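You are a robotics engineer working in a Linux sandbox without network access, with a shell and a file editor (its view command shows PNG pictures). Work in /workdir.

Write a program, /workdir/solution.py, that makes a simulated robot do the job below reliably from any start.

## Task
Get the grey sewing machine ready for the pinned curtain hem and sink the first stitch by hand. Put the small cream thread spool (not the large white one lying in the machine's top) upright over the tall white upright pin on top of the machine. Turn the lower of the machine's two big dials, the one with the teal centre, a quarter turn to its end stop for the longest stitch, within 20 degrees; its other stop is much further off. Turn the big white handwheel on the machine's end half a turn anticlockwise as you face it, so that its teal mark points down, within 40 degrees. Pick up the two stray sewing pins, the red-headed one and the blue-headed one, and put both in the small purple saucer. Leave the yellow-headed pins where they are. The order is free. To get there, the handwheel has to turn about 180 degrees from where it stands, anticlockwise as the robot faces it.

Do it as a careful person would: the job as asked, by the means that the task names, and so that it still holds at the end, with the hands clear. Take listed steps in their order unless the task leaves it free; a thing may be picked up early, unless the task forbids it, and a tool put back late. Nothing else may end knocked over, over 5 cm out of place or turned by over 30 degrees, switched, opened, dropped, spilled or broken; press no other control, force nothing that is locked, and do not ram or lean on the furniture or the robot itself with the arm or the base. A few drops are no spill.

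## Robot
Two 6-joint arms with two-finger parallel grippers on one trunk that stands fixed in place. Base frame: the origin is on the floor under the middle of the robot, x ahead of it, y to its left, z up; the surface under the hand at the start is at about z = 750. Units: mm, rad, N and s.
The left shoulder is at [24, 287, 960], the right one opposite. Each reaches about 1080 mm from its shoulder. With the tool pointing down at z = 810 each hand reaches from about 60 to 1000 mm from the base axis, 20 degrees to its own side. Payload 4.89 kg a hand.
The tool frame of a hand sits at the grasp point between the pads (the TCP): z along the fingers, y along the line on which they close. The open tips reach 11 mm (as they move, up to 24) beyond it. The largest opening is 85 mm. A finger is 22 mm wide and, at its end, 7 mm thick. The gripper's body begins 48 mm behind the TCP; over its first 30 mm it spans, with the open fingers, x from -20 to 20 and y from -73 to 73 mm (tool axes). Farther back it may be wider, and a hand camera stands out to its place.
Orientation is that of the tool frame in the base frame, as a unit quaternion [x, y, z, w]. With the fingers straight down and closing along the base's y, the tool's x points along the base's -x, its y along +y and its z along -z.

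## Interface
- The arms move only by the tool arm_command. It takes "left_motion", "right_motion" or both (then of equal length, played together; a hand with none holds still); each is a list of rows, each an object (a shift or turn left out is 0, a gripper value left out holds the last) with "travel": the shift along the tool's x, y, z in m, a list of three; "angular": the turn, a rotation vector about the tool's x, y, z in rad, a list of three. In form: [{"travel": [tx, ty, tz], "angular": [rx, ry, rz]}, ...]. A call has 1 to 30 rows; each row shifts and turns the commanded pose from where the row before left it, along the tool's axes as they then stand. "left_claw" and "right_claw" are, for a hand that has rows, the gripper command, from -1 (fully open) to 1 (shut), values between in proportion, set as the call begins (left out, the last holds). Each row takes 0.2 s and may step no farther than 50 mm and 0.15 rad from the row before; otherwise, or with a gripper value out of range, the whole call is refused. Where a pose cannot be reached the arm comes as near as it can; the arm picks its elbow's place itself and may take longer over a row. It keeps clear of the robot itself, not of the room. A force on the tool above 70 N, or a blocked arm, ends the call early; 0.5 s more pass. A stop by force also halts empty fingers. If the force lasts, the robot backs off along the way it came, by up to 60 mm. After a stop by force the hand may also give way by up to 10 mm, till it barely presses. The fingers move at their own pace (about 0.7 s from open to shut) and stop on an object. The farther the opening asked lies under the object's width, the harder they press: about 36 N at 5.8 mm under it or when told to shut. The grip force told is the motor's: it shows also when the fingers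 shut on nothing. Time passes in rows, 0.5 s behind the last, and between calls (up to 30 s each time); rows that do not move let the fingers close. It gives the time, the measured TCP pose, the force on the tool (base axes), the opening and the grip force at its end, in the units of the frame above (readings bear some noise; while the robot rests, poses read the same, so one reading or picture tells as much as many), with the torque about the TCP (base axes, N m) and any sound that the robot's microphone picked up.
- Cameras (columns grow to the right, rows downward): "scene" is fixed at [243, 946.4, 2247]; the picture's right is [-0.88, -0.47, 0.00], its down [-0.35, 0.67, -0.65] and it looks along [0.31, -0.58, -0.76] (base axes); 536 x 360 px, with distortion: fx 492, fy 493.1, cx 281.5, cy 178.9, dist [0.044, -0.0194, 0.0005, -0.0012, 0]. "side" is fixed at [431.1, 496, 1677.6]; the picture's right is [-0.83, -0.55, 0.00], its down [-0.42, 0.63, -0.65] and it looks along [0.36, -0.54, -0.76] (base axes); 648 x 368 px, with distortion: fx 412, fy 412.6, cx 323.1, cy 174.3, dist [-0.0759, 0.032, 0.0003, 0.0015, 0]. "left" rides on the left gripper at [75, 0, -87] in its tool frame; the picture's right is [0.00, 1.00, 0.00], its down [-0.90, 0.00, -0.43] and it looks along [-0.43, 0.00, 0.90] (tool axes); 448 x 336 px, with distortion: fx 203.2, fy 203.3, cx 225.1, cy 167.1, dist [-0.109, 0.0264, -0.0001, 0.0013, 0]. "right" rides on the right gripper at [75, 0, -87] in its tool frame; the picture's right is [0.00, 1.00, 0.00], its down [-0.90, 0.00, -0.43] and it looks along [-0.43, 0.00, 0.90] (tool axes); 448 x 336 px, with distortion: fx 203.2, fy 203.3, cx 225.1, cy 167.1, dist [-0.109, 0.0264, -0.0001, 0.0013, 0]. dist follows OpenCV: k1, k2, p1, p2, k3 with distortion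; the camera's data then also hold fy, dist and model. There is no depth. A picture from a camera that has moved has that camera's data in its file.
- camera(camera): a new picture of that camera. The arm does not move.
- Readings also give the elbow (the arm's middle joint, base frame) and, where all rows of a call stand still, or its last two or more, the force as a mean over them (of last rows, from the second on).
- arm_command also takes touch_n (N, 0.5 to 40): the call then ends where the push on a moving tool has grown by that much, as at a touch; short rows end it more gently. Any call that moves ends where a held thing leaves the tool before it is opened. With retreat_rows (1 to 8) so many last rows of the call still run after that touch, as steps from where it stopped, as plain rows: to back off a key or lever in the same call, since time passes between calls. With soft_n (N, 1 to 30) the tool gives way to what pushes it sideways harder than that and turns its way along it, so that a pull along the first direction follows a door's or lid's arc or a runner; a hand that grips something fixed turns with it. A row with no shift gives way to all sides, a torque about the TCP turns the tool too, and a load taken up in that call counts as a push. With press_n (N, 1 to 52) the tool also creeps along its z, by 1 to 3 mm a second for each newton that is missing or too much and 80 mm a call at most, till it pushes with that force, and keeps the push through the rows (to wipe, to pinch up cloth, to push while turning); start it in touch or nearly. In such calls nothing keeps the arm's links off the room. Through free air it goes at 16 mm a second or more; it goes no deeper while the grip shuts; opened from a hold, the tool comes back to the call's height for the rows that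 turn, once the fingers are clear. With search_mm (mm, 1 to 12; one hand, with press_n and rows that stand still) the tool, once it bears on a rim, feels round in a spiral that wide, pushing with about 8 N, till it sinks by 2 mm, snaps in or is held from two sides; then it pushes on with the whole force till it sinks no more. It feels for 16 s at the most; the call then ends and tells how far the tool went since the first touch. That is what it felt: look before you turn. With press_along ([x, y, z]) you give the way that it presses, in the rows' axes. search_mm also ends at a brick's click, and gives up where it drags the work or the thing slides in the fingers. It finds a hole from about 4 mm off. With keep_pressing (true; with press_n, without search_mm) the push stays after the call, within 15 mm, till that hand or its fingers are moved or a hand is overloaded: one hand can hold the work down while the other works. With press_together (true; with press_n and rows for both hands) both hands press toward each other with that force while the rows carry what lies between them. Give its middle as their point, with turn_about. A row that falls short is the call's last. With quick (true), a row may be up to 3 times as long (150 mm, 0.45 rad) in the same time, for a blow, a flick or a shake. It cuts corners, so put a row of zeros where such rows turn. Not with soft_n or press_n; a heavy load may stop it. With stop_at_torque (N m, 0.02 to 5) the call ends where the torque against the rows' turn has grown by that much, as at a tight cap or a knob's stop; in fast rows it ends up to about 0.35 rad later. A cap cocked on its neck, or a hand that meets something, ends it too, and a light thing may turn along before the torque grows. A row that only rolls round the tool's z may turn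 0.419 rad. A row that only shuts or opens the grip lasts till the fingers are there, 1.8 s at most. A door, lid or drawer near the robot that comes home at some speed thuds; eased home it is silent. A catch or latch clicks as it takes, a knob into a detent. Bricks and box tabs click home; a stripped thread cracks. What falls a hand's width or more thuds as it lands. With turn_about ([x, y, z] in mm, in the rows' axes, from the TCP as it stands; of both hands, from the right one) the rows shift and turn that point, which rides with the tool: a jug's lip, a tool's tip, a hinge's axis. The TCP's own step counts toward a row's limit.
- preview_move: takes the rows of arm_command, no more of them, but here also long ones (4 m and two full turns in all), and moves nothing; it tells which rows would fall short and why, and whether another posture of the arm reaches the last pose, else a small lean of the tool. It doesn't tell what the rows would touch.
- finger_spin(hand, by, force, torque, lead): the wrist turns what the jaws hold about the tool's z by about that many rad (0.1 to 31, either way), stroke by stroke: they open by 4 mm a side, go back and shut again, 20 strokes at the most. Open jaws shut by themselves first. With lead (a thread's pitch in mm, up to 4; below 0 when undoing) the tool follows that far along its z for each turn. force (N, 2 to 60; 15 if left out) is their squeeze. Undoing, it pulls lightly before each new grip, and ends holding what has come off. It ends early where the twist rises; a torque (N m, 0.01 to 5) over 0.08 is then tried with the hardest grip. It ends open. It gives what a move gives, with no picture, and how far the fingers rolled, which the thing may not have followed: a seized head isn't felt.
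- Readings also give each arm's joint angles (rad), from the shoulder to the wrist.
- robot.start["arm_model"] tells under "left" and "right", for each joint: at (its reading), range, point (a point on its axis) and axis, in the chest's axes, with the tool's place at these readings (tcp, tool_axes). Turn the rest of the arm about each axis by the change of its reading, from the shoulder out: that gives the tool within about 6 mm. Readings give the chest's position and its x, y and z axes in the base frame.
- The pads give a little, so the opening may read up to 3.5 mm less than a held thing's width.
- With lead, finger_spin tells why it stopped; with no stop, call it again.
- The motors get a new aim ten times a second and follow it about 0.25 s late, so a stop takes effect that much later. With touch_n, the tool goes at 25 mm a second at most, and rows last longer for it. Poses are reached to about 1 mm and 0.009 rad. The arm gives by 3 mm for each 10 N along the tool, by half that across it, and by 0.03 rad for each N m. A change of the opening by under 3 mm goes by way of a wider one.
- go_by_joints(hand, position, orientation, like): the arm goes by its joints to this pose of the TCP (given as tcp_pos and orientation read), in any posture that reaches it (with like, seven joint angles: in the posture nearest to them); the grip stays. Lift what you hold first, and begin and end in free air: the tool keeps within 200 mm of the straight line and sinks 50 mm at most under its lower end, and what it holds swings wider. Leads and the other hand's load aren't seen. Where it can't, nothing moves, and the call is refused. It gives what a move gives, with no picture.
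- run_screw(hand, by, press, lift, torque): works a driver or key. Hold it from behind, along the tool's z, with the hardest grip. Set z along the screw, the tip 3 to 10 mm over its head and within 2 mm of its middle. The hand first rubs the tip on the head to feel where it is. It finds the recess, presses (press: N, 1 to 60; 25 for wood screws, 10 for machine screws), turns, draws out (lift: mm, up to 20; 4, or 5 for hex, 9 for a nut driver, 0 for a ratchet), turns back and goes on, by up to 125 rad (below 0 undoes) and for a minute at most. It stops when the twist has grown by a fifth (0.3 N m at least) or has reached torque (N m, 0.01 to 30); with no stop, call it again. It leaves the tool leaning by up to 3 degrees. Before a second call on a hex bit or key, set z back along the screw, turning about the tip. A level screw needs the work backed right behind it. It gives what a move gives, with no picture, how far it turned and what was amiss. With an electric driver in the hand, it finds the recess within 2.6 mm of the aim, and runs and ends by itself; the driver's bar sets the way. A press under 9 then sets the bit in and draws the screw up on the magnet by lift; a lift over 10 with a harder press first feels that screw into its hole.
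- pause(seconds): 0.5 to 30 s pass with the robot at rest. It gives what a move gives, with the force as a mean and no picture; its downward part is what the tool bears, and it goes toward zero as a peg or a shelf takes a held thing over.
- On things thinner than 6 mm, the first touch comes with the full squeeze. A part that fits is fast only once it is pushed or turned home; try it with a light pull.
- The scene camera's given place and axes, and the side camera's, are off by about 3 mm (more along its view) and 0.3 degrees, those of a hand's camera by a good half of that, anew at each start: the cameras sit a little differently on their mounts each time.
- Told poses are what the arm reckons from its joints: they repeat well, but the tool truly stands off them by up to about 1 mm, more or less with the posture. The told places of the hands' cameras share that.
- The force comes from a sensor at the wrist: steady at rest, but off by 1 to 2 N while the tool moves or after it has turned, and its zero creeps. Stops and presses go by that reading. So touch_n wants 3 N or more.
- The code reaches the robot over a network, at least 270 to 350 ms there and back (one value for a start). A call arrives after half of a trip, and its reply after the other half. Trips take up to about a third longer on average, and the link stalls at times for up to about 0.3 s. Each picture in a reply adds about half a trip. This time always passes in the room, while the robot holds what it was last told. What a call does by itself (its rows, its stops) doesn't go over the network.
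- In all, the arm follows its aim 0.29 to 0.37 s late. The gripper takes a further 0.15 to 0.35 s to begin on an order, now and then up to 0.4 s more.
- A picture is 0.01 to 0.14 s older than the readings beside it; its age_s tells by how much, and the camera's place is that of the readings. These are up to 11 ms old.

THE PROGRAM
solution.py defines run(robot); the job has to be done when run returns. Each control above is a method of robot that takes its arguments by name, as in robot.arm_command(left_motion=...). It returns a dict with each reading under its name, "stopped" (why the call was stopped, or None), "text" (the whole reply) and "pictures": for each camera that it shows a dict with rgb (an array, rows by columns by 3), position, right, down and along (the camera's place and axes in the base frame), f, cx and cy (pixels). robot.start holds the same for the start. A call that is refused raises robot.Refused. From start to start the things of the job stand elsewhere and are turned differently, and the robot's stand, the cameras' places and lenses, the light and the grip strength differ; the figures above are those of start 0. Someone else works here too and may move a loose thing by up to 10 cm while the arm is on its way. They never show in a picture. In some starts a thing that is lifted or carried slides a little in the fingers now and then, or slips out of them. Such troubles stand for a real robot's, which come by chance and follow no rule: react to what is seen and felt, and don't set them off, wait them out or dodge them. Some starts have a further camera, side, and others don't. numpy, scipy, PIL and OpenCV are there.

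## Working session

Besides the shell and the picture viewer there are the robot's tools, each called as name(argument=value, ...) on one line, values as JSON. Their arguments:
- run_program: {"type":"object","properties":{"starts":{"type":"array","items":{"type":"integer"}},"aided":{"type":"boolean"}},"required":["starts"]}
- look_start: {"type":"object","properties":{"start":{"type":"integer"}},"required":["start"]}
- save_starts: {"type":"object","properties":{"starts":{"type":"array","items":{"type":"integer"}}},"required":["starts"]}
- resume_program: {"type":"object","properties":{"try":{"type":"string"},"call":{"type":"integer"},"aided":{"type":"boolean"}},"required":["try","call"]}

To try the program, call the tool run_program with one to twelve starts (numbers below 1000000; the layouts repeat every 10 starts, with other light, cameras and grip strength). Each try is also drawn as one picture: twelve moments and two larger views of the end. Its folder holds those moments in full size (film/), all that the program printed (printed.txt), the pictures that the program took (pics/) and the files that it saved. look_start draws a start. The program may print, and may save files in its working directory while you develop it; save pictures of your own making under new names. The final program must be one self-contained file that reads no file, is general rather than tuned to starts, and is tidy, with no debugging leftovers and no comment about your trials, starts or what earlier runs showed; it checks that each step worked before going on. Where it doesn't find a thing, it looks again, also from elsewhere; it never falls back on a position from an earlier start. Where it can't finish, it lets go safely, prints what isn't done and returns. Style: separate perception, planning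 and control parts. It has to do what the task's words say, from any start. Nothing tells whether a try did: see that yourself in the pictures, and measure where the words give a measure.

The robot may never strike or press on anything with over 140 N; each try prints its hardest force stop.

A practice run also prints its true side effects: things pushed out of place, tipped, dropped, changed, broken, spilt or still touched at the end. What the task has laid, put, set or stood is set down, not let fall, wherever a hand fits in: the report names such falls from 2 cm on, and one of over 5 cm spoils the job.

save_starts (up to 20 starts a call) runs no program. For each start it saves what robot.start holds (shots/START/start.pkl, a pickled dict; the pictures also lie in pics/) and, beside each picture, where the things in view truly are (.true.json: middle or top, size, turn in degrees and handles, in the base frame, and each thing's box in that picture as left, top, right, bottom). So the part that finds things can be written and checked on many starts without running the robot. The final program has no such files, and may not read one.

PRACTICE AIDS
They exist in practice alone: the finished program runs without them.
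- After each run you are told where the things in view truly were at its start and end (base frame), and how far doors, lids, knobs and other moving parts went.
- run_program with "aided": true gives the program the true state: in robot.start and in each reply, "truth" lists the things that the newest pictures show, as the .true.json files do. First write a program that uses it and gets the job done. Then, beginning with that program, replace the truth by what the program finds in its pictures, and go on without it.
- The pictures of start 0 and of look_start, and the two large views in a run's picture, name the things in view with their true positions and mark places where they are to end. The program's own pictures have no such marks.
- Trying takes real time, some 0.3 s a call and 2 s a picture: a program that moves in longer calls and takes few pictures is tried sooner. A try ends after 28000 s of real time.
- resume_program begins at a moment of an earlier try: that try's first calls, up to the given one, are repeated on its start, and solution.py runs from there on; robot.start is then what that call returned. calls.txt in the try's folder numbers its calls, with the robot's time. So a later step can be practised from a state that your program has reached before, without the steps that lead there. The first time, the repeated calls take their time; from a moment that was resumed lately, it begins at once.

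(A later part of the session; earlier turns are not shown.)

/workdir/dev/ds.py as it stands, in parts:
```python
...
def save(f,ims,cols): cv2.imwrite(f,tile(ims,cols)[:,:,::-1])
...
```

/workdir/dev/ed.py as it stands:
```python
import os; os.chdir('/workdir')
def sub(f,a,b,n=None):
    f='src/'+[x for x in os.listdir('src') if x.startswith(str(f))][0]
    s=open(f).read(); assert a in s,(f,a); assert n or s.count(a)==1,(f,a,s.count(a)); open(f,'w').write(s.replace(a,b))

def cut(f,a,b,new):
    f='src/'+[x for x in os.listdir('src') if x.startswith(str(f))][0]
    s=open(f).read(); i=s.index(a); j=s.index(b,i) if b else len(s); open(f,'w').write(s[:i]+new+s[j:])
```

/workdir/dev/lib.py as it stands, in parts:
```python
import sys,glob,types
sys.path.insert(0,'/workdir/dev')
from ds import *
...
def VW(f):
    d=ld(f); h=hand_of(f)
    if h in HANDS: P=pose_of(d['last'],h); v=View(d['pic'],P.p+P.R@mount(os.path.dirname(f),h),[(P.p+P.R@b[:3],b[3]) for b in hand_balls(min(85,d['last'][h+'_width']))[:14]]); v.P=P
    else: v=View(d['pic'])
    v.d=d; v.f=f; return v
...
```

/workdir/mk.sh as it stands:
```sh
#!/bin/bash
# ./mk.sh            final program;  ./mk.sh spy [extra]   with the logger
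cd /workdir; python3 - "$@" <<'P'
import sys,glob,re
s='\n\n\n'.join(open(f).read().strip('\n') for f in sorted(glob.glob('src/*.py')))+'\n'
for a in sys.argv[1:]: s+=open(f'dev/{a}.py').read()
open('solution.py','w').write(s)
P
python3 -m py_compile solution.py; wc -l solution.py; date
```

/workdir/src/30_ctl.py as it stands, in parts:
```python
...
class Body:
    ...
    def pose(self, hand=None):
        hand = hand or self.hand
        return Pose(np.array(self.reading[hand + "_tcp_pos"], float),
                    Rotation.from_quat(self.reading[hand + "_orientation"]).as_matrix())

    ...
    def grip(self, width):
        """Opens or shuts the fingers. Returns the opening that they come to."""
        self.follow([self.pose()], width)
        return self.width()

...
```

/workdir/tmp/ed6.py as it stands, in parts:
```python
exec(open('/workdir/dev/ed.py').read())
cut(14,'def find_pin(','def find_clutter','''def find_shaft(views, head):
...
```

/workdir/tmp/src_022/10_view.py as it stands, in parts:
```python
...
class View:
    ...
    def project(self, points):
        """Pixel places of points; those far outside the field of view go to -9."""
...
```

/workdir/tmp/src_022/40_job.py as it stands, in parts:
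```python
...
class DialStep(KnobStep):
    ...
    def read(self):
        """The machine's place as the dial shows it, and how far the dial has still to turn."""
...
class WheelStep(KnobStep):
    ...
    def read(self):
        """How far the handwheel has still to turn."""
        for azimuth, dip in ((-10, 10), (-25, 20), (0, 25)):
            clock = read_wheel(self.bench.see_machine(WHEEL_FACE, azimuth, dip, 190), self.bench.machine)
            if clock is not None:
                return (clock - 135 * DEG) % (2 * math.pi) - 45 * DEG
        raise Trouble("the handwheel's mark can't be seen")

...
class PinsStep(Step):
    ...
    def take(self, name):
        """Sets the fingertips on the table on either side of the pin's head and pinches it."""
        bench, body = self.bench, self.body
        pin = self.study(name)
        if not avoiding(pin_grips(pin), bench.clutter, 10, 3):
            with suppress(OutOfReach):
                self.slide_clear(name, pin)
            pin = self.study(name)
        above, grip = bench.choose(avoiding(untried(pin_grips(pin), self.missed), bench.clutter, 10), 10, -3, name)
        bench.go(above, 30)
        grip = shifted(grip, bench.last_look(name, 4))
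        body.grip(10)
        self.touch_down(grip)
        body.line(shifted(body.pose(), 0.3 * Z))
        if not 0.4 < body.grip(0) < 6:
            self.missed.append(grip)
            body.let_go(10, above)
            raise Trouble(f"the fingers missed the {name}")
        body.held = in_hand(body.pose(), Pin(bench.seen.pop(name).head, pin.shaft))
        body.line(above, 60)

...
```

run_program(starts=[23,25,26,28,34,39], aided=true)

```text
start 23: the program ran to its end; ended at 196 s after 119 calls; force stops 0; side effects: none; picture: runs/023_start23/film.png
truly, at the start (base frame, mm): thread spool middle [850.0, -10.0, 778.0], turned -89.0 degrees; upright spool pin top [822.0, -282.0, 1038.0], turned 170.0 degrees; stitch length dial middle [873.0, -191.0, 883.0], turned to 150.0 degrees (shut 0.0, open 240.0); handwheel middle [778.0, -239.0, 976.0], turned to 0.0 degrees (shut 0.0, open 360.0); small saucer middle [771.0, 67.0, 757.0], turned -150.0 degrees; monitor middle [585.0, -430.0, 962.0], turned 90.0 degrees; monitor power button middle [415.0, -395.0, 888.0], slid to -0.0 (shut 0.0, open 2.0)
truly, at the end (base frame, mm): thread spool middle [850.0, -10.0, 778.0], turned -89.0 degrees; upright spool pin top [822.0, -282.0, 1038.0], turned 170.0 degrees; stitch length dial middle [873.0, -191.0, 883.0], turned to 150.0 degrees (shut 0.0, open 240.0); handwheel middle [778.0, -239.0, 976.0], turned to 0.0 degrees (shut 0.0, open 360.0); loose pin middle [776.0, 70.0, 755.0], turned 165.0 degrees; small saucer middle [771.0, 67.0, 757.0], turned -150.0 degrees; loose pin middle [774.0, 62.0, 755.0], turned 166.0 degrees; monitor middle [585.0, -430.0, 962.0], turned 90.0 degrees; monitor power button middle [415.0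, -395.0, 888.0], slid to -0.0 (shut 0.0, open 2.0)
truly, parts that move: stitch length dial turns from 0 (shut) to 240 (open) degrees: 150 at the start, 150 to 150 on the way, 150 at the end; handwheel turns from 0 (shut) to 360 (open) degrees: 0 at the start, 0 to 0 on the way, 0 at the end; monitor power button slides from 0 (shut) to 2 (open) mm: -0 at the start, -0 to -0 on the way, -0 at the end; stitch dial turns from 0 (shut) to 180 (open) degrees: 0 at the start, 0 to 0 on the way, 0 at the end; stitch width wheel turns from 0 (shut) to 100 (open) degrees: 50 at the start, 50 to 50 on the way, 50 at the end; needle position wheel turns from 0 (shut) to 100 (open) degrees: 50 at the start, 50 to 50 on the way, 50 at the end; thread tension wheel turns from 0 (shut) to 100 (open) degrees: 50 at the start, 50 to 50 on the way, 50 at the end; reverse lever slides from 0 (shut) to 13 (open) mm: -0 at the start, -0 to -0 on the way, -0 at the end
Working on both stray pins in the saucer: dropped on purpose
Working on both stray pins in the saucer: dropped on purpose
Done: both stray pins in the saucer

start 25: the program ran to its end; ended at 330 s after 201 calls; force stops 0; side effects: none; picture: runs/023_start25/film.png
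truly, at the start (base frame, mm): thread spool middle [876.0, 120.0, 778.0], turned 111.0 degrees; upright spool pin top [822.0, -282.0, 1038.0], turned 170.0 degrees; stitch length dial middle [873.0, -191.0, 883.0], turned to 150.0 degrees (shut 0.0, open 240.0); handwheel middle [778.0, -239.0, 976.0], turned to 0.0 degrees (shut 0.0, open 360.0); small saucer middle [704.0, -24.0, 757.0], turned 172.0 degrees
truly, at the end (base frame, mm): thread spool middle [876.0, 120.0, 778.0], turned 111.0 degrees; upright spool pin top [822.0, -282.0, 1038.0], turned 170.0 degrees; stitch length dial middle [873.0, -191.0, 883.0], turned to 150.0 degrees (shut 0.0, open 240.0); handwheel middle [778.0, -239.0, 976.0], turned to 0.0 degrees (shut 0.0, open 360.0); loose pin middle [706.0, -31.0, 755.0], turned 150.0 degrees; small saucer middle [704.0, -24.0, 757.0], turned 172.0 degrees; loose pin middle [674.0, -75.0, 751.0], turned 59.0 degrees; monitor middle [585.0, -430.0, 962.0], turned 90.0 degrees; monitor power button middle [415.0, -395.0, 888.0], slid to -0.0 (shut 0.0, open 2.0)
truly, parts that move: stitch length dial turns from 0 (shut) to 240 (open) degrees: 150 at the start, 150 to 150 on the way, 150 at the end; handwheel turns from 0 (shut) to 360 (open) degrees: 0 at the start, 0 to 0 on the way, 0 at the end; monitor power button slides from 0 (shut) to 2 (open) mm: -0 at the start, -0 to -0 on the way, -0 at the end; stitch dial turns from 0 (shut) to 180 (open) degrees: 0 at the start, 0 to 0 on the way, 0 at the end; stitch width wheel turns from 0 (shut) to 100 (open) degrees: 50 at the start, 50 to 50 on the way, 50 at the end; needle position wheel turns from 0 (shut) to 100 (open) degrees: 50 at the start, 50 to 50 on the way, 50 at the end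; thread tension wheel turns from 0 (shut) to 100 (open) degrees: 50 at the start, 50 to 50 on the way, 50 at the end; reverse lever slides from 0 (shut) to 13 (open) mm: -0 at the start, -0 to -0 on the way, -0 at the end
Working on both stray pins in the saucer: dropped on purpose
Working on both stray pins in the saucer: dropped on purpose
Working on both stray pins in the saucer: the blue pin is nowhere to be seen
Working on both stray pins in the saucer: the blue pin is nowhere to be seen
Not done: both stray pins in the saucer, since the blue pin is nowhere to be seen

start 26: the program ran to its end; ended at 215 s after 120 calls; force stops 0; side effects: none; picture: runs/023_start26/film.png
truly, at the start (base frame, mm): thread spool middle [799.0, 120.0, 778.0], turned 153.0 degrees; upright spool pin top [822.0, -282.0, 1038.0], turned 170.0 degrees; stitch length dial middle [873.0, -191.0, 883.0], turned to 150.0 degrees (shut 0.0, open 240.0); handwheel middle [778.0, -239.0, 976.0], turned to 0.0 degrees (shut 0.0, open 360.0); small saucer middle [710.0, -33.0, 757.0], turned 14.0 degrees; monitor middle [585.0, -430.0, 962.0], turned 90.0 degrees; monitor power button middle [415.0, -395.0, 888.0], slid to -0.0 (shut 0.0, open 2.0); winder spindle middle [828.0, -234.0, 1043.0], turned to -0.0 degrees (shut 0.0, open 360.0)
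truly, at the end (base frame, mm): thread spool middle [799.0, 120.0, 778.0], turned 153.0 degrees; upright spool pin top [822.0, -282.0, 1038.0], turned 170.0 degrees; stitch length dial middle [873.0, -191.0, 883.0], turned to 150.0 degrees (shut 0.0, open 240.0); handwheel middle [778.0, -239.0, 976.0], turned to 0.0 degrees (shut 0.0, open 360.0); loose pin middle [709.0, -41.0, 755.0], turned 124.0 degrees; small saucer middle [710.0, -33.0, 757.0], turned 14.0 degrees; loose pin middle [716.0, -33.0, 755.0], turned 135.0 degrees; monitor middle [585.0, -430.0, 962.0], turned 90.0 degrees; monitor power button middle [415.0, -395.0, 888.0], slid to -0.0 (shut 0.0, open 2.0)
truly, parts that move: stitch length dial turns from 0 (shut) to 240 (open) degrees: 150 at the start, 150 to 150 on the way, 150 at the end; handwheel turns from 0 (shut) to 360 (open) degrees: 0 at the start, 0 to 0 on the way, 0 at the end; monitor power button slides from 0 (shut) to 2 (open) mm: -0 at the start, -0 to -0 on the way, -0 at the end; winder spindle turns from 0 (shut) to 360 (open) degrees: -0 at the start, -0 to -0 on the way, -0 at the end; stitch dial turns from 0 (shut) to 180 (open) degrees: 0 at the start, 0 to 0 on the way, 0 at the end; stitch width wheel turns from 0 (shut) to 100 (open) degrees: 50 at the start, 50 to 50 on the way, 50 at the end; power switch turns from -14 (shut) to 14 (open) degrees: 14 at the start, 14 to 14 on the way, 14 at the end; needle position wheel turns from 0 (shut) to 100 (open) degrees: 50 at the start, 50 to 50 on the way, 50 at the end
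Working on both stray pins in the saucer: dropped on purpose
Working on both stray pins in the saucer: dropped on purpose
Done: both stray pins in the saucer

start 28: the program ran to its end; ended at 180 s after 107 calls; force stops 0; side effects: none; picture: runs/023_start28/film.png
truly, at the start (base frame, mm): thread spool middle [831.0, -44.0, 778.0], turned -77.0 degrees; upright spool pin top [772.0, -332.0, 1038.0], turned 170.0 degrees; stitch length dial middle [823.0, -241.0, 883.0], turned to 150.0 degrees (shut 0.0, open 240.0); handwheel middle [728.0, -289.0, 976.0], turned to 0.0 degrees (shut 0.0, open 360.0); small saucer middle [745.0, 46.0, 757.0], turned -84.0 degrees; monitor middle [535.0, -480.0, 962.0], turned 90.0 degrees; winder spindle middle [778.0, -284.0, 1043.0], turned to -0.0 degrees (shut 0.0, open 360.0); monitor power button middle [365.0, -445.0, 888.0], slid to -0.0 (shut 0.0, open 2.0)
truly, at the end (base frame, mm): thread spool middle [831.0, -44.0, 778.0], turned -77.0 degrees; upright spool pin top [772.0, -332.0, 1038.0], turned 170.0 degrees; stitch length dial middle [823.0, -241.0, 883.0], turned to 150.0 degrees (shut 0.0, open 240.0); handwheel middle [728.0, -289.0, 976.0], turned to 0.0 degrees (shut 0.0, open 360.0); loose pin middle [752.0, 49.0, 755.0], turned 166.0 degrees; small saucer middle [745.0, 46.0, 757.0], turned -84.0 degrees; loose pin middle [748.0, 41.0, 755.0], turned 166.0 degrees; monitor middle [535.0, -480.0, 962.0], turned 90.0 degrees
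truly, parts that move: stitch length dial turns from 0 (shut) to 240 (open) degrees: 150 at the start, 150 to 150 on the way, 150 at the end; handwheel turns from 0 (shut) to 360 (open) degrees: 0 at the start, 0 to 0 on the way, 0 at the end; winder spindle turns from 0 (shut) to 360 (open) degrees: -0 at the start, -0 to -0 on the way, -0 at the end; monitor power button slides from 0 (shut) to 2 (open) mm: -0 at the start, -0 to -0 on the way, -0 at the end; stitch dial turns from 0 (shut) to 180 (open) degrees: 0 at the start, 0 to 0 on the way, 0 at the end; stitch width wheel turns from 0 (shut) to 100 (open) degrees: 50 at the start, 50 to 50 on the way, 50 at the end; needle position wheel turns from 0 (shut) to 100 (open) degrees: 50 at the start, 50 to 50 on the way, 50 at the end; thread tension wheel turns from 0 (shut) to 100 (open) degrees: 50 at the start, 50 to 50 on the way, 50 at the end
Working on both stray pins in the saucer: dropped on purpose
Working on both stray pins in the saucer: dropped on purpose
Done: both stray pins in the saucer

start 34: the program ran to its end; ended at 218 s after 129 calls; force stops 0; side effects: none; picture: runs/023_start34/film.png
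truly, at the start (base frame, mm): thread spool middle [900.0, 200.0, 778.0], turned 48.0 degrees; upright spool pin top [822.0, -282.0, 1038.0], turned 170.0 degrees; stitch length dial middle [873.0, -191.0, 883.0], turned to 150.0 degrees (shut 0.0, open 240.0); handwheel middle [778.0, -239.0, 976.0], turned to 0.0 degrees (shut 0.0, open 360.0); small saucer middle [742.0, 144.0, 757.0], turned -125.0 degrees; monitor middle [585.0, -430.0, 962.0], turned 90.0 degrees; monitor power button middle [415.0, -395.0, 888.0], slid to -0.0 (shut 0.0, open 2.0)
truly, at the end (base frame, mm): thread spool middle [900.0, 200.0, 778.0], turned 48.0 degrees; upright spool pin top [822.0, -282.0, 1038.0], turned 170.0 degrees; stitch length dial middle [873.0, -191.0, 883.0], turned to 150.0 degrees (shut 0.0, open 240.0); handwheel middle [778.0, -239.0, 976.0], turned to 0.0 degrees (shut 0.0, open 360.0); loose pin middle [744.0, 140.0, 755.0], turned 164.0 degrees; small saucer middle [742.0, 144.0, 757.0], turned -125.0 degrees; loose pin middle [737.0, 151.0, 755.0], turned -15.0 degrees; monitor middle [585.0, -430.0, 962.0], turned 90.0 degrees; monitor power button middle [415.0, -395.0, 888.0], slid to -0.0 (shut 0.0, open 2.0)
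truly, parts that move: stitch length dial turns from 0 (shut) to 240 (open) degrees: 150 at the start, 150 to 150 on the way, 150 at the end; handwheel turns from 0 (shut) to 360 (open) degrees: 0 at the start, 0 to 0 on the way, 0 at the end; monitor power button slides from 0 (shut) to 2 (open) mm: -0 at the start, -0 to -0 on the way, -0 at the end; winder spindle turns from 0 (shut) to 360 (open) degrees: -0 at the start, -0 to -0 on the way, -0 at the end; stitch dial turns from 0 (shut) to 180 (open) degrees: 0 at the start, 0 to 0 on the way, 0 at the end; stitch width wheel turns from 0 (shut) to 100 (open) degrees: 50 at the start, 50 to 50 on the way, 50 at the end; needle position wheel turns from 0 (shut) to 100 (open) degrees: 50 at the start, 50 to 50 on the way, 50 at the end; thread tension wheel turns from 0 (shut) to 100 (open) degrees: 50 at the start, 50 to 50 on the way, 50 at the end
Working on both stray pins in the saucer: the fingers missed the red pin
Working on both stray pins in the saucer: it slipped from the fingers
Working on both stray pins in the saucer: dropped on purpose
Working on both stray pins in the saucer: dropped on purpose
Done: both stray pins in the saucer

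start 39: the program ran to its end; ended at 303 s after 189 calls; force stops 0; side effects: none; picture: runs/023_start39/film.png
truly, at the start (base frame, mm): thread spool middle [716.0, 179.0, 778.0], turned 138.0 degrees; upright spool pin top [822.0, -332.0, 1038.0], turned 170.0 degrees; stitch length dial middle [873.0, -241.0, 883.0], turned to 150.0 degrees (shut 0.0, open 240.0); handwheel middle [778.0, -289.0, 976.0], turned to 0.0 degrees (shut 0.0, open 360.0); small saucer middle [921.0, 132.0, 757.0], turned -158.0 degrees; monitor middle [585.0, -480.0, 962.0], turned 90.0 degrees; winder spindle middle [828.0, -284.0, 1043.0], turned to -0.0 degrees (shut 0.0, open 360.0); monitor power button middle [415.0, -445.0, 888.0], slid to -0.0 (shut 0.0, open 2.0); stitch width wheel middle [871.0, -286.0, 1022.0], turned to 50.0 degrees (shut 0.0, open 100.0)
truly, at the end (base frame, mm): thread spool middle [716.0, 179.0, 778.0], turned 138.0 degrees; upright spool pin top [822.0, -332.0, 1038.0], turned 170.0 degrees; stitch length dial middle [873.0, -241.0, 883.0], turned to 150.0 degrees (shut 0.0, open 240.0); handwheel middle [778.0, -289.0, 976.0], turned to 0.0 degrees (shut 0.0, open 360.0); loose pin middle [925.0, 143.0, 755.0], turned -180.0 degrees; small saucer middle [922.0, 137.0, 757.0], turned -164.0 degrees; loose pin middle [928.0, 127.0, 755.0], turned 163.0 degrees
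truly, parts that move: stitch length dial turns from 0 (shut) to 240 (open) degrees: 150 at the start, 150 to 150 on the way, 150 at the end; handwheel turns from 0 (shut) to 360 (open) degrees: 0 at the start, 0 to 0 on the way, 0 at the end; winder spindle turns from 0 (shut) to 360 (open) degrees: -0 at the start, -0 to -0 on the way, -0 at the end; monitor power button slides from 0 (shut) to 2 (open) mm: -0 at the start, -0 to -0 on the way, -0 at the end; stitch width wheel turns from 0 (shut) to 100 (open) degrees: 50 at the start, 50 to 50 on the way, 50 at the end; stitch dial turns from 0 (shut) to 180 (open) degrees: 0 at the start, 0 to 0 on the way, 0 at the end; needle position wheel turns from 0 (shut) to 100 (open) degrees: 50 at the start, 50 to 50 on the way, 50 at the end; thread tension wheel turns from 0 (shut) to 100 (open) degrees: 50 at the start, 50 to 50 on the way, 50 at the end
Working on both stray pins in the saucer: the fingers missed the red pin
Working on both stray pins in the saucer: dropped on purpose
Working on both stray pins in the saucer: dropped on purpose
Working on both stray pins in the saucer: the fingers missed the blue pin
Working on both stray pins in the saucer: the fingers missed the red pin
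Done: both stray pins in the saucer
```

```bash
cd /workdir/tmp; cat > g1.py <<'P'
import sys; sys.path.insert(0,'/workdir/dev')
from lib import *
run=sys.argv[1]; c=np.array([float(sys.argv[2]),float(sys.argv[3]),752]); n0=int(sys.argv[4]); far=float(sys.argv[5])
fs=sorted(glob.glob(f'/workdir/runs/{run}/v*_*.pkl'))
ims=[]
for f in fs:
    n=int(os.path.basename(f)[1:4])
    if n<n0: continue
    v=VW(f); uv=v.project(c)
    if 30<uv[0]<418 and 30<uv[1]<306 and np.linalg.norm(v.eye-c)<far:
        x,y=uv.astype(int)
        im=cv2.resize(np.asarray(v.d['pic']['rgb'])[y-30:y+30,x-30:x+30],None,fx=4,fy=4,interpolation=cv2.INTER_CUBIC).copy()
        cv2.putText(im,f"{n} {np.round(v.eye-c).astype(int)}",(2,12),0,.45,(255,0,0),1)
        ims.append(im)
ims=ims[:15]
while len(ims)%5: ims.append(0*ims[0])
from PIL import Image
Image.fromarray(np.vstack([np.hstack(ims[i:i+5]) for i in range(0,len(ims),5)])).save('z.png')
P
grep -n "DROP" -B2 ../runs/023_start25/log.txt | cut -c1-150; OMP_NUM_THREADS=1 python3 g1.py 023_start25 684 -58 46 215; grep -v None ../runs/023_start39/log.txt | grep -v "^#" | grep "PRINT\|DROP\|DISH\|slide_clear \|pin  \|claw': 1.0" | cut -c1-150
```

```text
45-24 45.9 lay_in_saucer.go L 20  [690.2, 261.7, 813.9] F [0.2, 0.6, -0.5] T [0.01, -0.06, -0.06] w 3.5 19.7  
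46-25 47.1 lay_in_saucer.line L 1  [690.4, 261.5, 794.8] F [1.0, 0.6, -1.1] T [0.01, 0.06, -0.07] w 3.5 19.4  
47:DROP [ -1.89515118 -56.51021434  14.        ]
--
75-45 89.4 lay_in_saucer.go L 6  [680.2, -62.4, 814.3] F [-1.6, -1.0, 2.0] T [-0.05, -0.07, 0.12] w 3.5 19.8  
76-46 90.5 lay_in_saucer.line L 1  [680.8, -62.1, 794.6] F [-2.2, -1.0, 2.6] T [-0.05, -0.16, 0.11] w 3.5 19.7  
77:DROP [-20.05215051 -35.58532718  23.        ]
     red pin  [[828.35, 109.27, 752.0], [0.37, -0.93, -0.0]]
DISH [695.0, 265.0, 759.0]
     red pin  [[829.04, 108.72, 752.0], [0.34, -0.94, -0.0]]
     blue pin  [[758.8, 156.06, 752.0], [0.86, -0.52, -0.0]]
     red pin  [[828.32, 109.16, 752.0], [0.37, -0.93, -0.0]]
     red pin  [[828.78, 109.24, 752.0], [0.36, -0.93, -0.0]]
22 38.6 take.grip L 1 {'claw': 1.0} [830.3, 105.5, 774.3] F [0.1, -0.2, 0.6] T [0.02, 0.02, 0.0] w 0.0 27.0  
PRINT Working on both stray pins in the saucer: the fingers missed the red pin
     blue pin  [[758.74, 156.08, 752.0], [0.85, -0.53, -0.0]]
     blue pin  [[759.24, 156.32, 752.0], [0.85, -0.53, -0.0]]
37 61.3 take.grip L 1 {'claw': 1.0} [762.2, 154.4, 774.3] F [-0.4, 0.6, 0.0] T [-0.08, -0.06, -0.01] w 3.6 29.9  
DROP [ 330.89937642 -187.11773154   13.94538325]
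PRINT Working on both stray pins in the saucer: dropped on purpose
     red pin  [[822.52, 209.3, 752.0], [0.31, -0.95, -0.0]]
     red pin  [[822.76, 209.0, 752.0], [0.37, -0.93, -0.0]]
     red pin  [[822.97, 209.45, 752.0], [0.36, -0.93, -0.0]]
57 93.2 take.grip L 1 {'claw': 1.0} [824.2, 205.6, 774.1] F [0.3, 0.0, 0.1] T [0.0, 0.03, 0.0] w 3.6 30.1  
DROP [ 38.74639624 -23.86141085  23.        ]
PRINT Working on both stray pins in the saucer: dropped on purpose
     red pin  [[957.64, 104.95, 752.0], [0.97, 0.24, -0.0]]
     red pin  [[958.04, 105.73, 752.0], [0.97, 0.22, -0.0]]
     red pin  [[957.95, 105.96, 752.0], [0.98, 0.21, -0.0]]
     blue pin  [[1029.84, 76.9, 752.0], [0.91, 0.41, -0.0]]
     blue pin  [[1030.63, 77.68, 752.0], [0.92, 0.39, -0.0]]
     blue pin  [[1032.17, 78.11, 752.0], [0.92, 0.39, -0.0]]
81 129.8 take.grip L 1 {'claw': 1.0} [1028.1, 78.8, 778.2] F [-0.1, 0.1, 0.2] T [0.0, -0.01, -0.01] w 0.3 0.0 STOP 1 (left hand): the held thing left 
PRINT Working on both stray pins in the saucer: the fingers missed the blue pin
     red pin  [[958.03, 105.06, 752.0], [0.97, 0.24, -0.0]]
93 148.1 take.slide_clear L 8 {'press_n': 4} [969.3, 91.0, 779.9] F [0.8, 2.2, 4.6] T [0.05, -0.17, 0.03] w 0.0 28.5  
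     red pin  [[958.77, 105.48, 752.0], [0.97, 0.22, -0.0]]
     red pin  [[958.57, 105.56, 752.0], [0.98, 0.21, -0.0]]
103 162.7 take.grip L 1 {'claw': 1.0} [960.4, 106.0, 786.6] F [-0.9, 0.2, 0.6] T [0.02, -0.06, 0.0] w 0.0 26.5  
PRINT Working on both stray pins in the saucer: the fingers missed the red pin
     red pin  [[957.73, 105.82, 752.0], [0.98, 0.21, -0.0]]
     red pin  [[957.81, 105.46, 752.0], [0.98, 0.21, -0.0]]
     red pin  [[956.7, 105.85, 752.0], [0.98, 0.21, -0.0]]
     blue pin  [[395.29, 87.11, 752.0], [0.54, -0.84, -0.0]]
     blue pin  [[399.01, 86.21, 752.0], [0.59, -0.81, -0.0]]
     blue pin  [[399.01, 85.6, 752.0], [0.57, -0.82, -0.0]]
152 236.7 take.grip L 1 {'claw': 1.0} [401.1, 82.6, 774.2] F [-0.2, 0.5, 0.2] T [-0.06, -0.03, 0.02] w 3.6 29.8  
     red pin  [[958.96, 105.05, 752.0], [0.97, 0.24, -0.0]]
168 265.3 take.slide_clear L 8 {'press_n': 4} [969.0, 89.9, 777.3] F [1.2, 2.4, 5.3] T [0.01, 0.08, -0.04] w 0.0 28.8  
     red pin  [[947.5, 86.71, 752.0], [0.98, 0.19, -0.0]]
     red pin  [[948.9, 86.8, 752.0], [0.98, 0.21, -0.0]]
179 282.7 take.grip L 1 {'claw': 1.0} [951.5, 87.1, 775.5] F [-0.2, -0.3, 0.1] T [0.04, -0.02, 0.01] w 3.6 31.0  
PRINT Done: both stray pins in the saucer
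```

View /workdir/tmp/z.png

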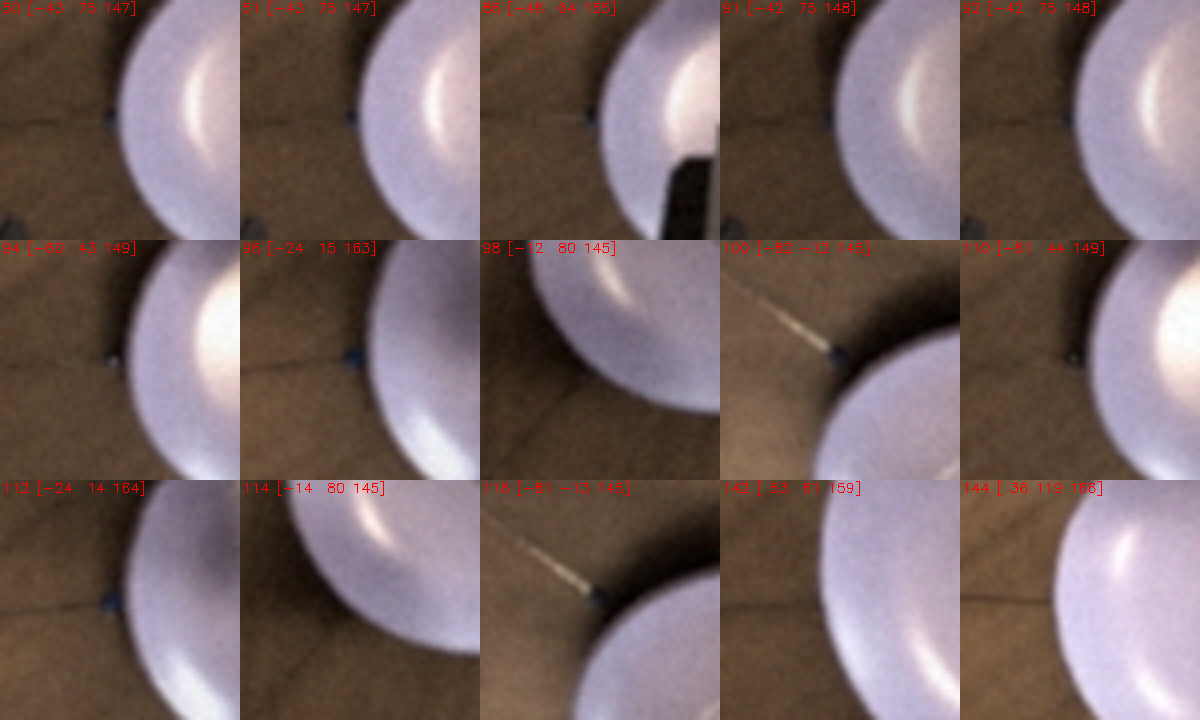

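```bash
cd /workdir/tmp; cat e9.py; OMP_NUM_THREADS=1 python3 e9.py '023_*' | cut -c1-170; grep -n "^7[4-9] \|^8[0-3] " ../runs/023_start39/log.txt | cut -c1-200
```

```text
import sys; sys.path.insert(0,'/workdir/dev')
from lib import *
rows=[]
for r in runs(sys.argv[1]):
    if not os.path.exists(r+'/log.txt'): continue
    L=open(r+'/log.txt').read().split('\n'); sh=None
    for i,l in enumerate(L):
        m=re.match(r'# take\S*(inspect.see|last_look) (\d+)',l)
        if not m: continue
        ps=[re.match(r'\s+(red pin|blue pin)\s+(\[.*)',x) for x in L[i+1:i+3]]; ps=[np.array(eval(p[2])) for p in ps if p]
        if m[1]!='last_look':
            if ps: sh=ps[0]
            continue
        if ' pin' not in L[i+1]: continue
        g=[x for x in L[i+1:i+9] if 'take.grip' in x and '1.0}' in x]
        if not g: continue
        j=L.index(g[0]); p=np.array(eval(re.search(r'(\[[^]]*\]) F',L[j-1])[1])); w=float(re.search(r' w (\S+)',g[0])[1]); p2=np.array(eval(re.search(r'(\[[^]]*\]) F',g[0])[1]))
        d=ld(glob.glob(f'{r}/v{int(m[2]):03d}_*.pkl')[0]); h='left' if ' L ' in g[0] else 'right'; R=pose_of(d['last'],h).R
        pin=Pin(ps[0][0] if ps else sh[0],sh[1]); 
        tr=[Pin(np.array(t['centre'])+18.5*heading(t['yaw']*DEG)+Z,-heading(t['yaw']*DEG)) for t in truth(d,'loose pin')]; tr=[t for t in tr if np.linalg.norm(t.head-pin.head)<6]
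        e=in_hand(Pose(p,R),pin); t=in_hand(Pose(p,R),tr[0]) if tr else None
        low=p[2]+24.3*R[2,2]-11*abs(R[2,0])-750
        rows.append((abs(round(math.degrees(math.asin(R[2,0])))),'%s/%s tilt %3.0f head %s skew %3.0f low %.1f rise %.1f w %.1f'%(r[14:].replace('start',''),m[2],math.degrees(math.asin(R[2,0])),e.head.round(1),math.degrees(math.asin(e.shaft[1])),low,p2[2]-p[2],w)+(' | true %s skew %.0f'%(t.head.round(0),math.degrees(math.asin(t.shaft[1]))) if t else ''),w,abs(e.head[0])))
for a,s,w,x in sorted(rows):
    if a>2 or w<1 or x>6.5: print(s)
print(len(rows))
023_34/114 tilt  -0 head [-8.7 -0.4 22.1] skew  -0 low -0.2 rise 0.0 w 3.6 | true [-8. -0. 22.] skew 1
023_34/17 tilt  -0 head [ 3.6  0.3 22.2] skew   0 low -0.1 rise 0.0 w 0.0 | true [ 4.  1. 22.] skew 0
023_34/48 tilt   0 head [-8.7 -0.2 22.2] skew -40 low -0.1 rise 0.0 w 3.9 | true [-9.  0. 22.] skew -41
023_39/17 tilt   0 head [ 4.   0.1 22.4] skew  -1 low 0.1 rise -0.1 w 0.0 | true [ 4.  1. 22.] skew -2
023_39/174 tilt -10 head [ 6.3  0.7 22.9] skew -10 low -0.2 rise -0.1 w 3.6 | true [ 6.  1. 23.] skew -9
023_39/99 tilt -10 head [ 7.9 -0.1 33.5] skew  -1 low 10.6 rise 0.2 w 0.0 | true [ 8.  1. 33.] skew -2
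023_26/78 tilt -25 head [ 9.   0.1 23. ] skew -30 low 0.0 rise -0.1 w 3.9 | true [ 9.  1. 22.] skew -27
023_39/76 tilt -30 head [ 9.7 -0.1 24.7] skew  30 low 1.7 rise 0.0 w 0.3 | true [12.  0. 20.] skew 29
023_34/93 tilt -35 head [ 9.4  0.1 23. ] skew -10 low 0.0 rise 0.0 w 3.6 | true [10.  1. 23.] skew -9
28
126:75 118.3 take.go L 3 {'claw': 0.29} [1009.1, 80.6, 808.1] F [0.0, -2.0, -3.7] T [0.16, -0.23, 0.13] w 30.4 0.2  
129:77 120.5 take.grip L 1 {'claw': 0.76} [1009.0, 80.6, 808.0] F [0.1, -2.2, -3.6] T [0.2, -0.22, 0.16] w 10.4 0.0  
130:78 123.0 take.touch_down.feel L 7 {'touch_n': 4} [1028.3, 78.8, 782.5] F [-0.4, -0.2, 0.1] T [0.04, -0.06, 0.02] w 10.4 0.1  
131:79 125.6 take.touch_down.feel L 10 {'touch_n': 3} [1028.1, 78.8, 778.1] F [-0.1, -0.1, 1.5] T [0.02, 0.03, 0.02] w 10.4 0.0 STOP 8 (left hand): the force on the tool changed by as much as was aske
132:80 126.9 take.line L 1  [1028.2, 78.8, 778.2] F [0.1, 0.0, 1.4] T [0.02, 0.09, 0.01] w 10.4 0.1  
133:81 129.8 take.grip L 1 {'claw': 1.0} [1028.1, 78.8, 778.2] F [-0.1, 0.1, 0.2] T [0.0, -0.01, -0.01] w 0.3 0.0 STOP 1 (left hand): the held thing left the tool 
134:82 131.8 take.let_go.grip L 1 {'claw': 0.76} [1028.1, 78.8, 778.4] F [0.2, 0.1, 0.2] T [-0.02, 0.02, -0.01] w 9.2 0.1  
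135:83 133.2 take.let_go.line L 2  [1009.4, 80.8, 807.2] F [-0.7, 0.3, -0.3] T [-0.03, -0.09, -0.02] w 9.2 0.2  
```

```bash
cd /workdir; cat dev/drop.py dev/only.py; python3 - <<'P'
exec(open('/workdir/dev/ed.py').read())
sub(40,'''        if not 0.4 < body.grip(0) < 6:
''','''        if body.pose().p[2] > grip.p[2] + 7 or not 0.4 < body.grip(0) < 6:
''')
P
./mk.sh spy drop only; ls -d runs/*_start* | sed 's/.*runs.//' | awk -F_ '{a[$1]=a[$1]" "substr($2,6)} END{for(k in a) print k":"a[k]}' | sort
```

```text
# practice only: lets the spool go during its first carry, then runs the spool step alone
_move=Body.move; _st={'n':0}
def move(self,poses,width=None):
    if isinstance(self.held,Spool) and len(poses)>8 and _st['n']==0:
        _st['n']=1; rng=np.random.default_rng(int(self.robot.start['left_tcp_pos'][0]*10))
        k=1+int(rng.uniform(0,.6)*len(poses)); _move(self,poses[:k]); log('DROP',self.pose().p)
        self.held=None; self.lost_at=self.pose().p; self.follow(poses[k:k+5],45); raise Trouble('dropped on purpose')
    return _move(self,poses,width)
Body.move=move

for _c in(DialStep,WheelStep,PinsStep): _c.carry_out=lambda s:'skipped in practice'
1739 solution.py
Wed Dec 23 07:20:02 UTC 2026
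002: 3
003: 3
004: 2
005: 2
006: 0 1 2 3 4 5 6 7 8 9
008: 0 4
009: 10 11 12 13 15 16 17 18
010: 100 101 102 103 104 105 106 107 108 109 110 111
011: 20 21 22 23 25 27 28 29 31 32
012: 20 21 22 23 28 29 31 32
013: 20 21 22 23 24 25 26 27 28 29 30 31
014: 112 113 114 115 116 117 118 119 120 121 122 123
015: 118
016: 30 31 32 33 34 35 36 37 38 39
017: 30 31 32 34
018: 31 32
019: 30 31 33 35 36 37 38 39
020: 30 31 33 35 36 38
021: 21 22 23 24 27 29 32 37
022: 124 125 126 127 128 129 130 131 132 133 134 135
023: 23 25 26 28 34 39
```

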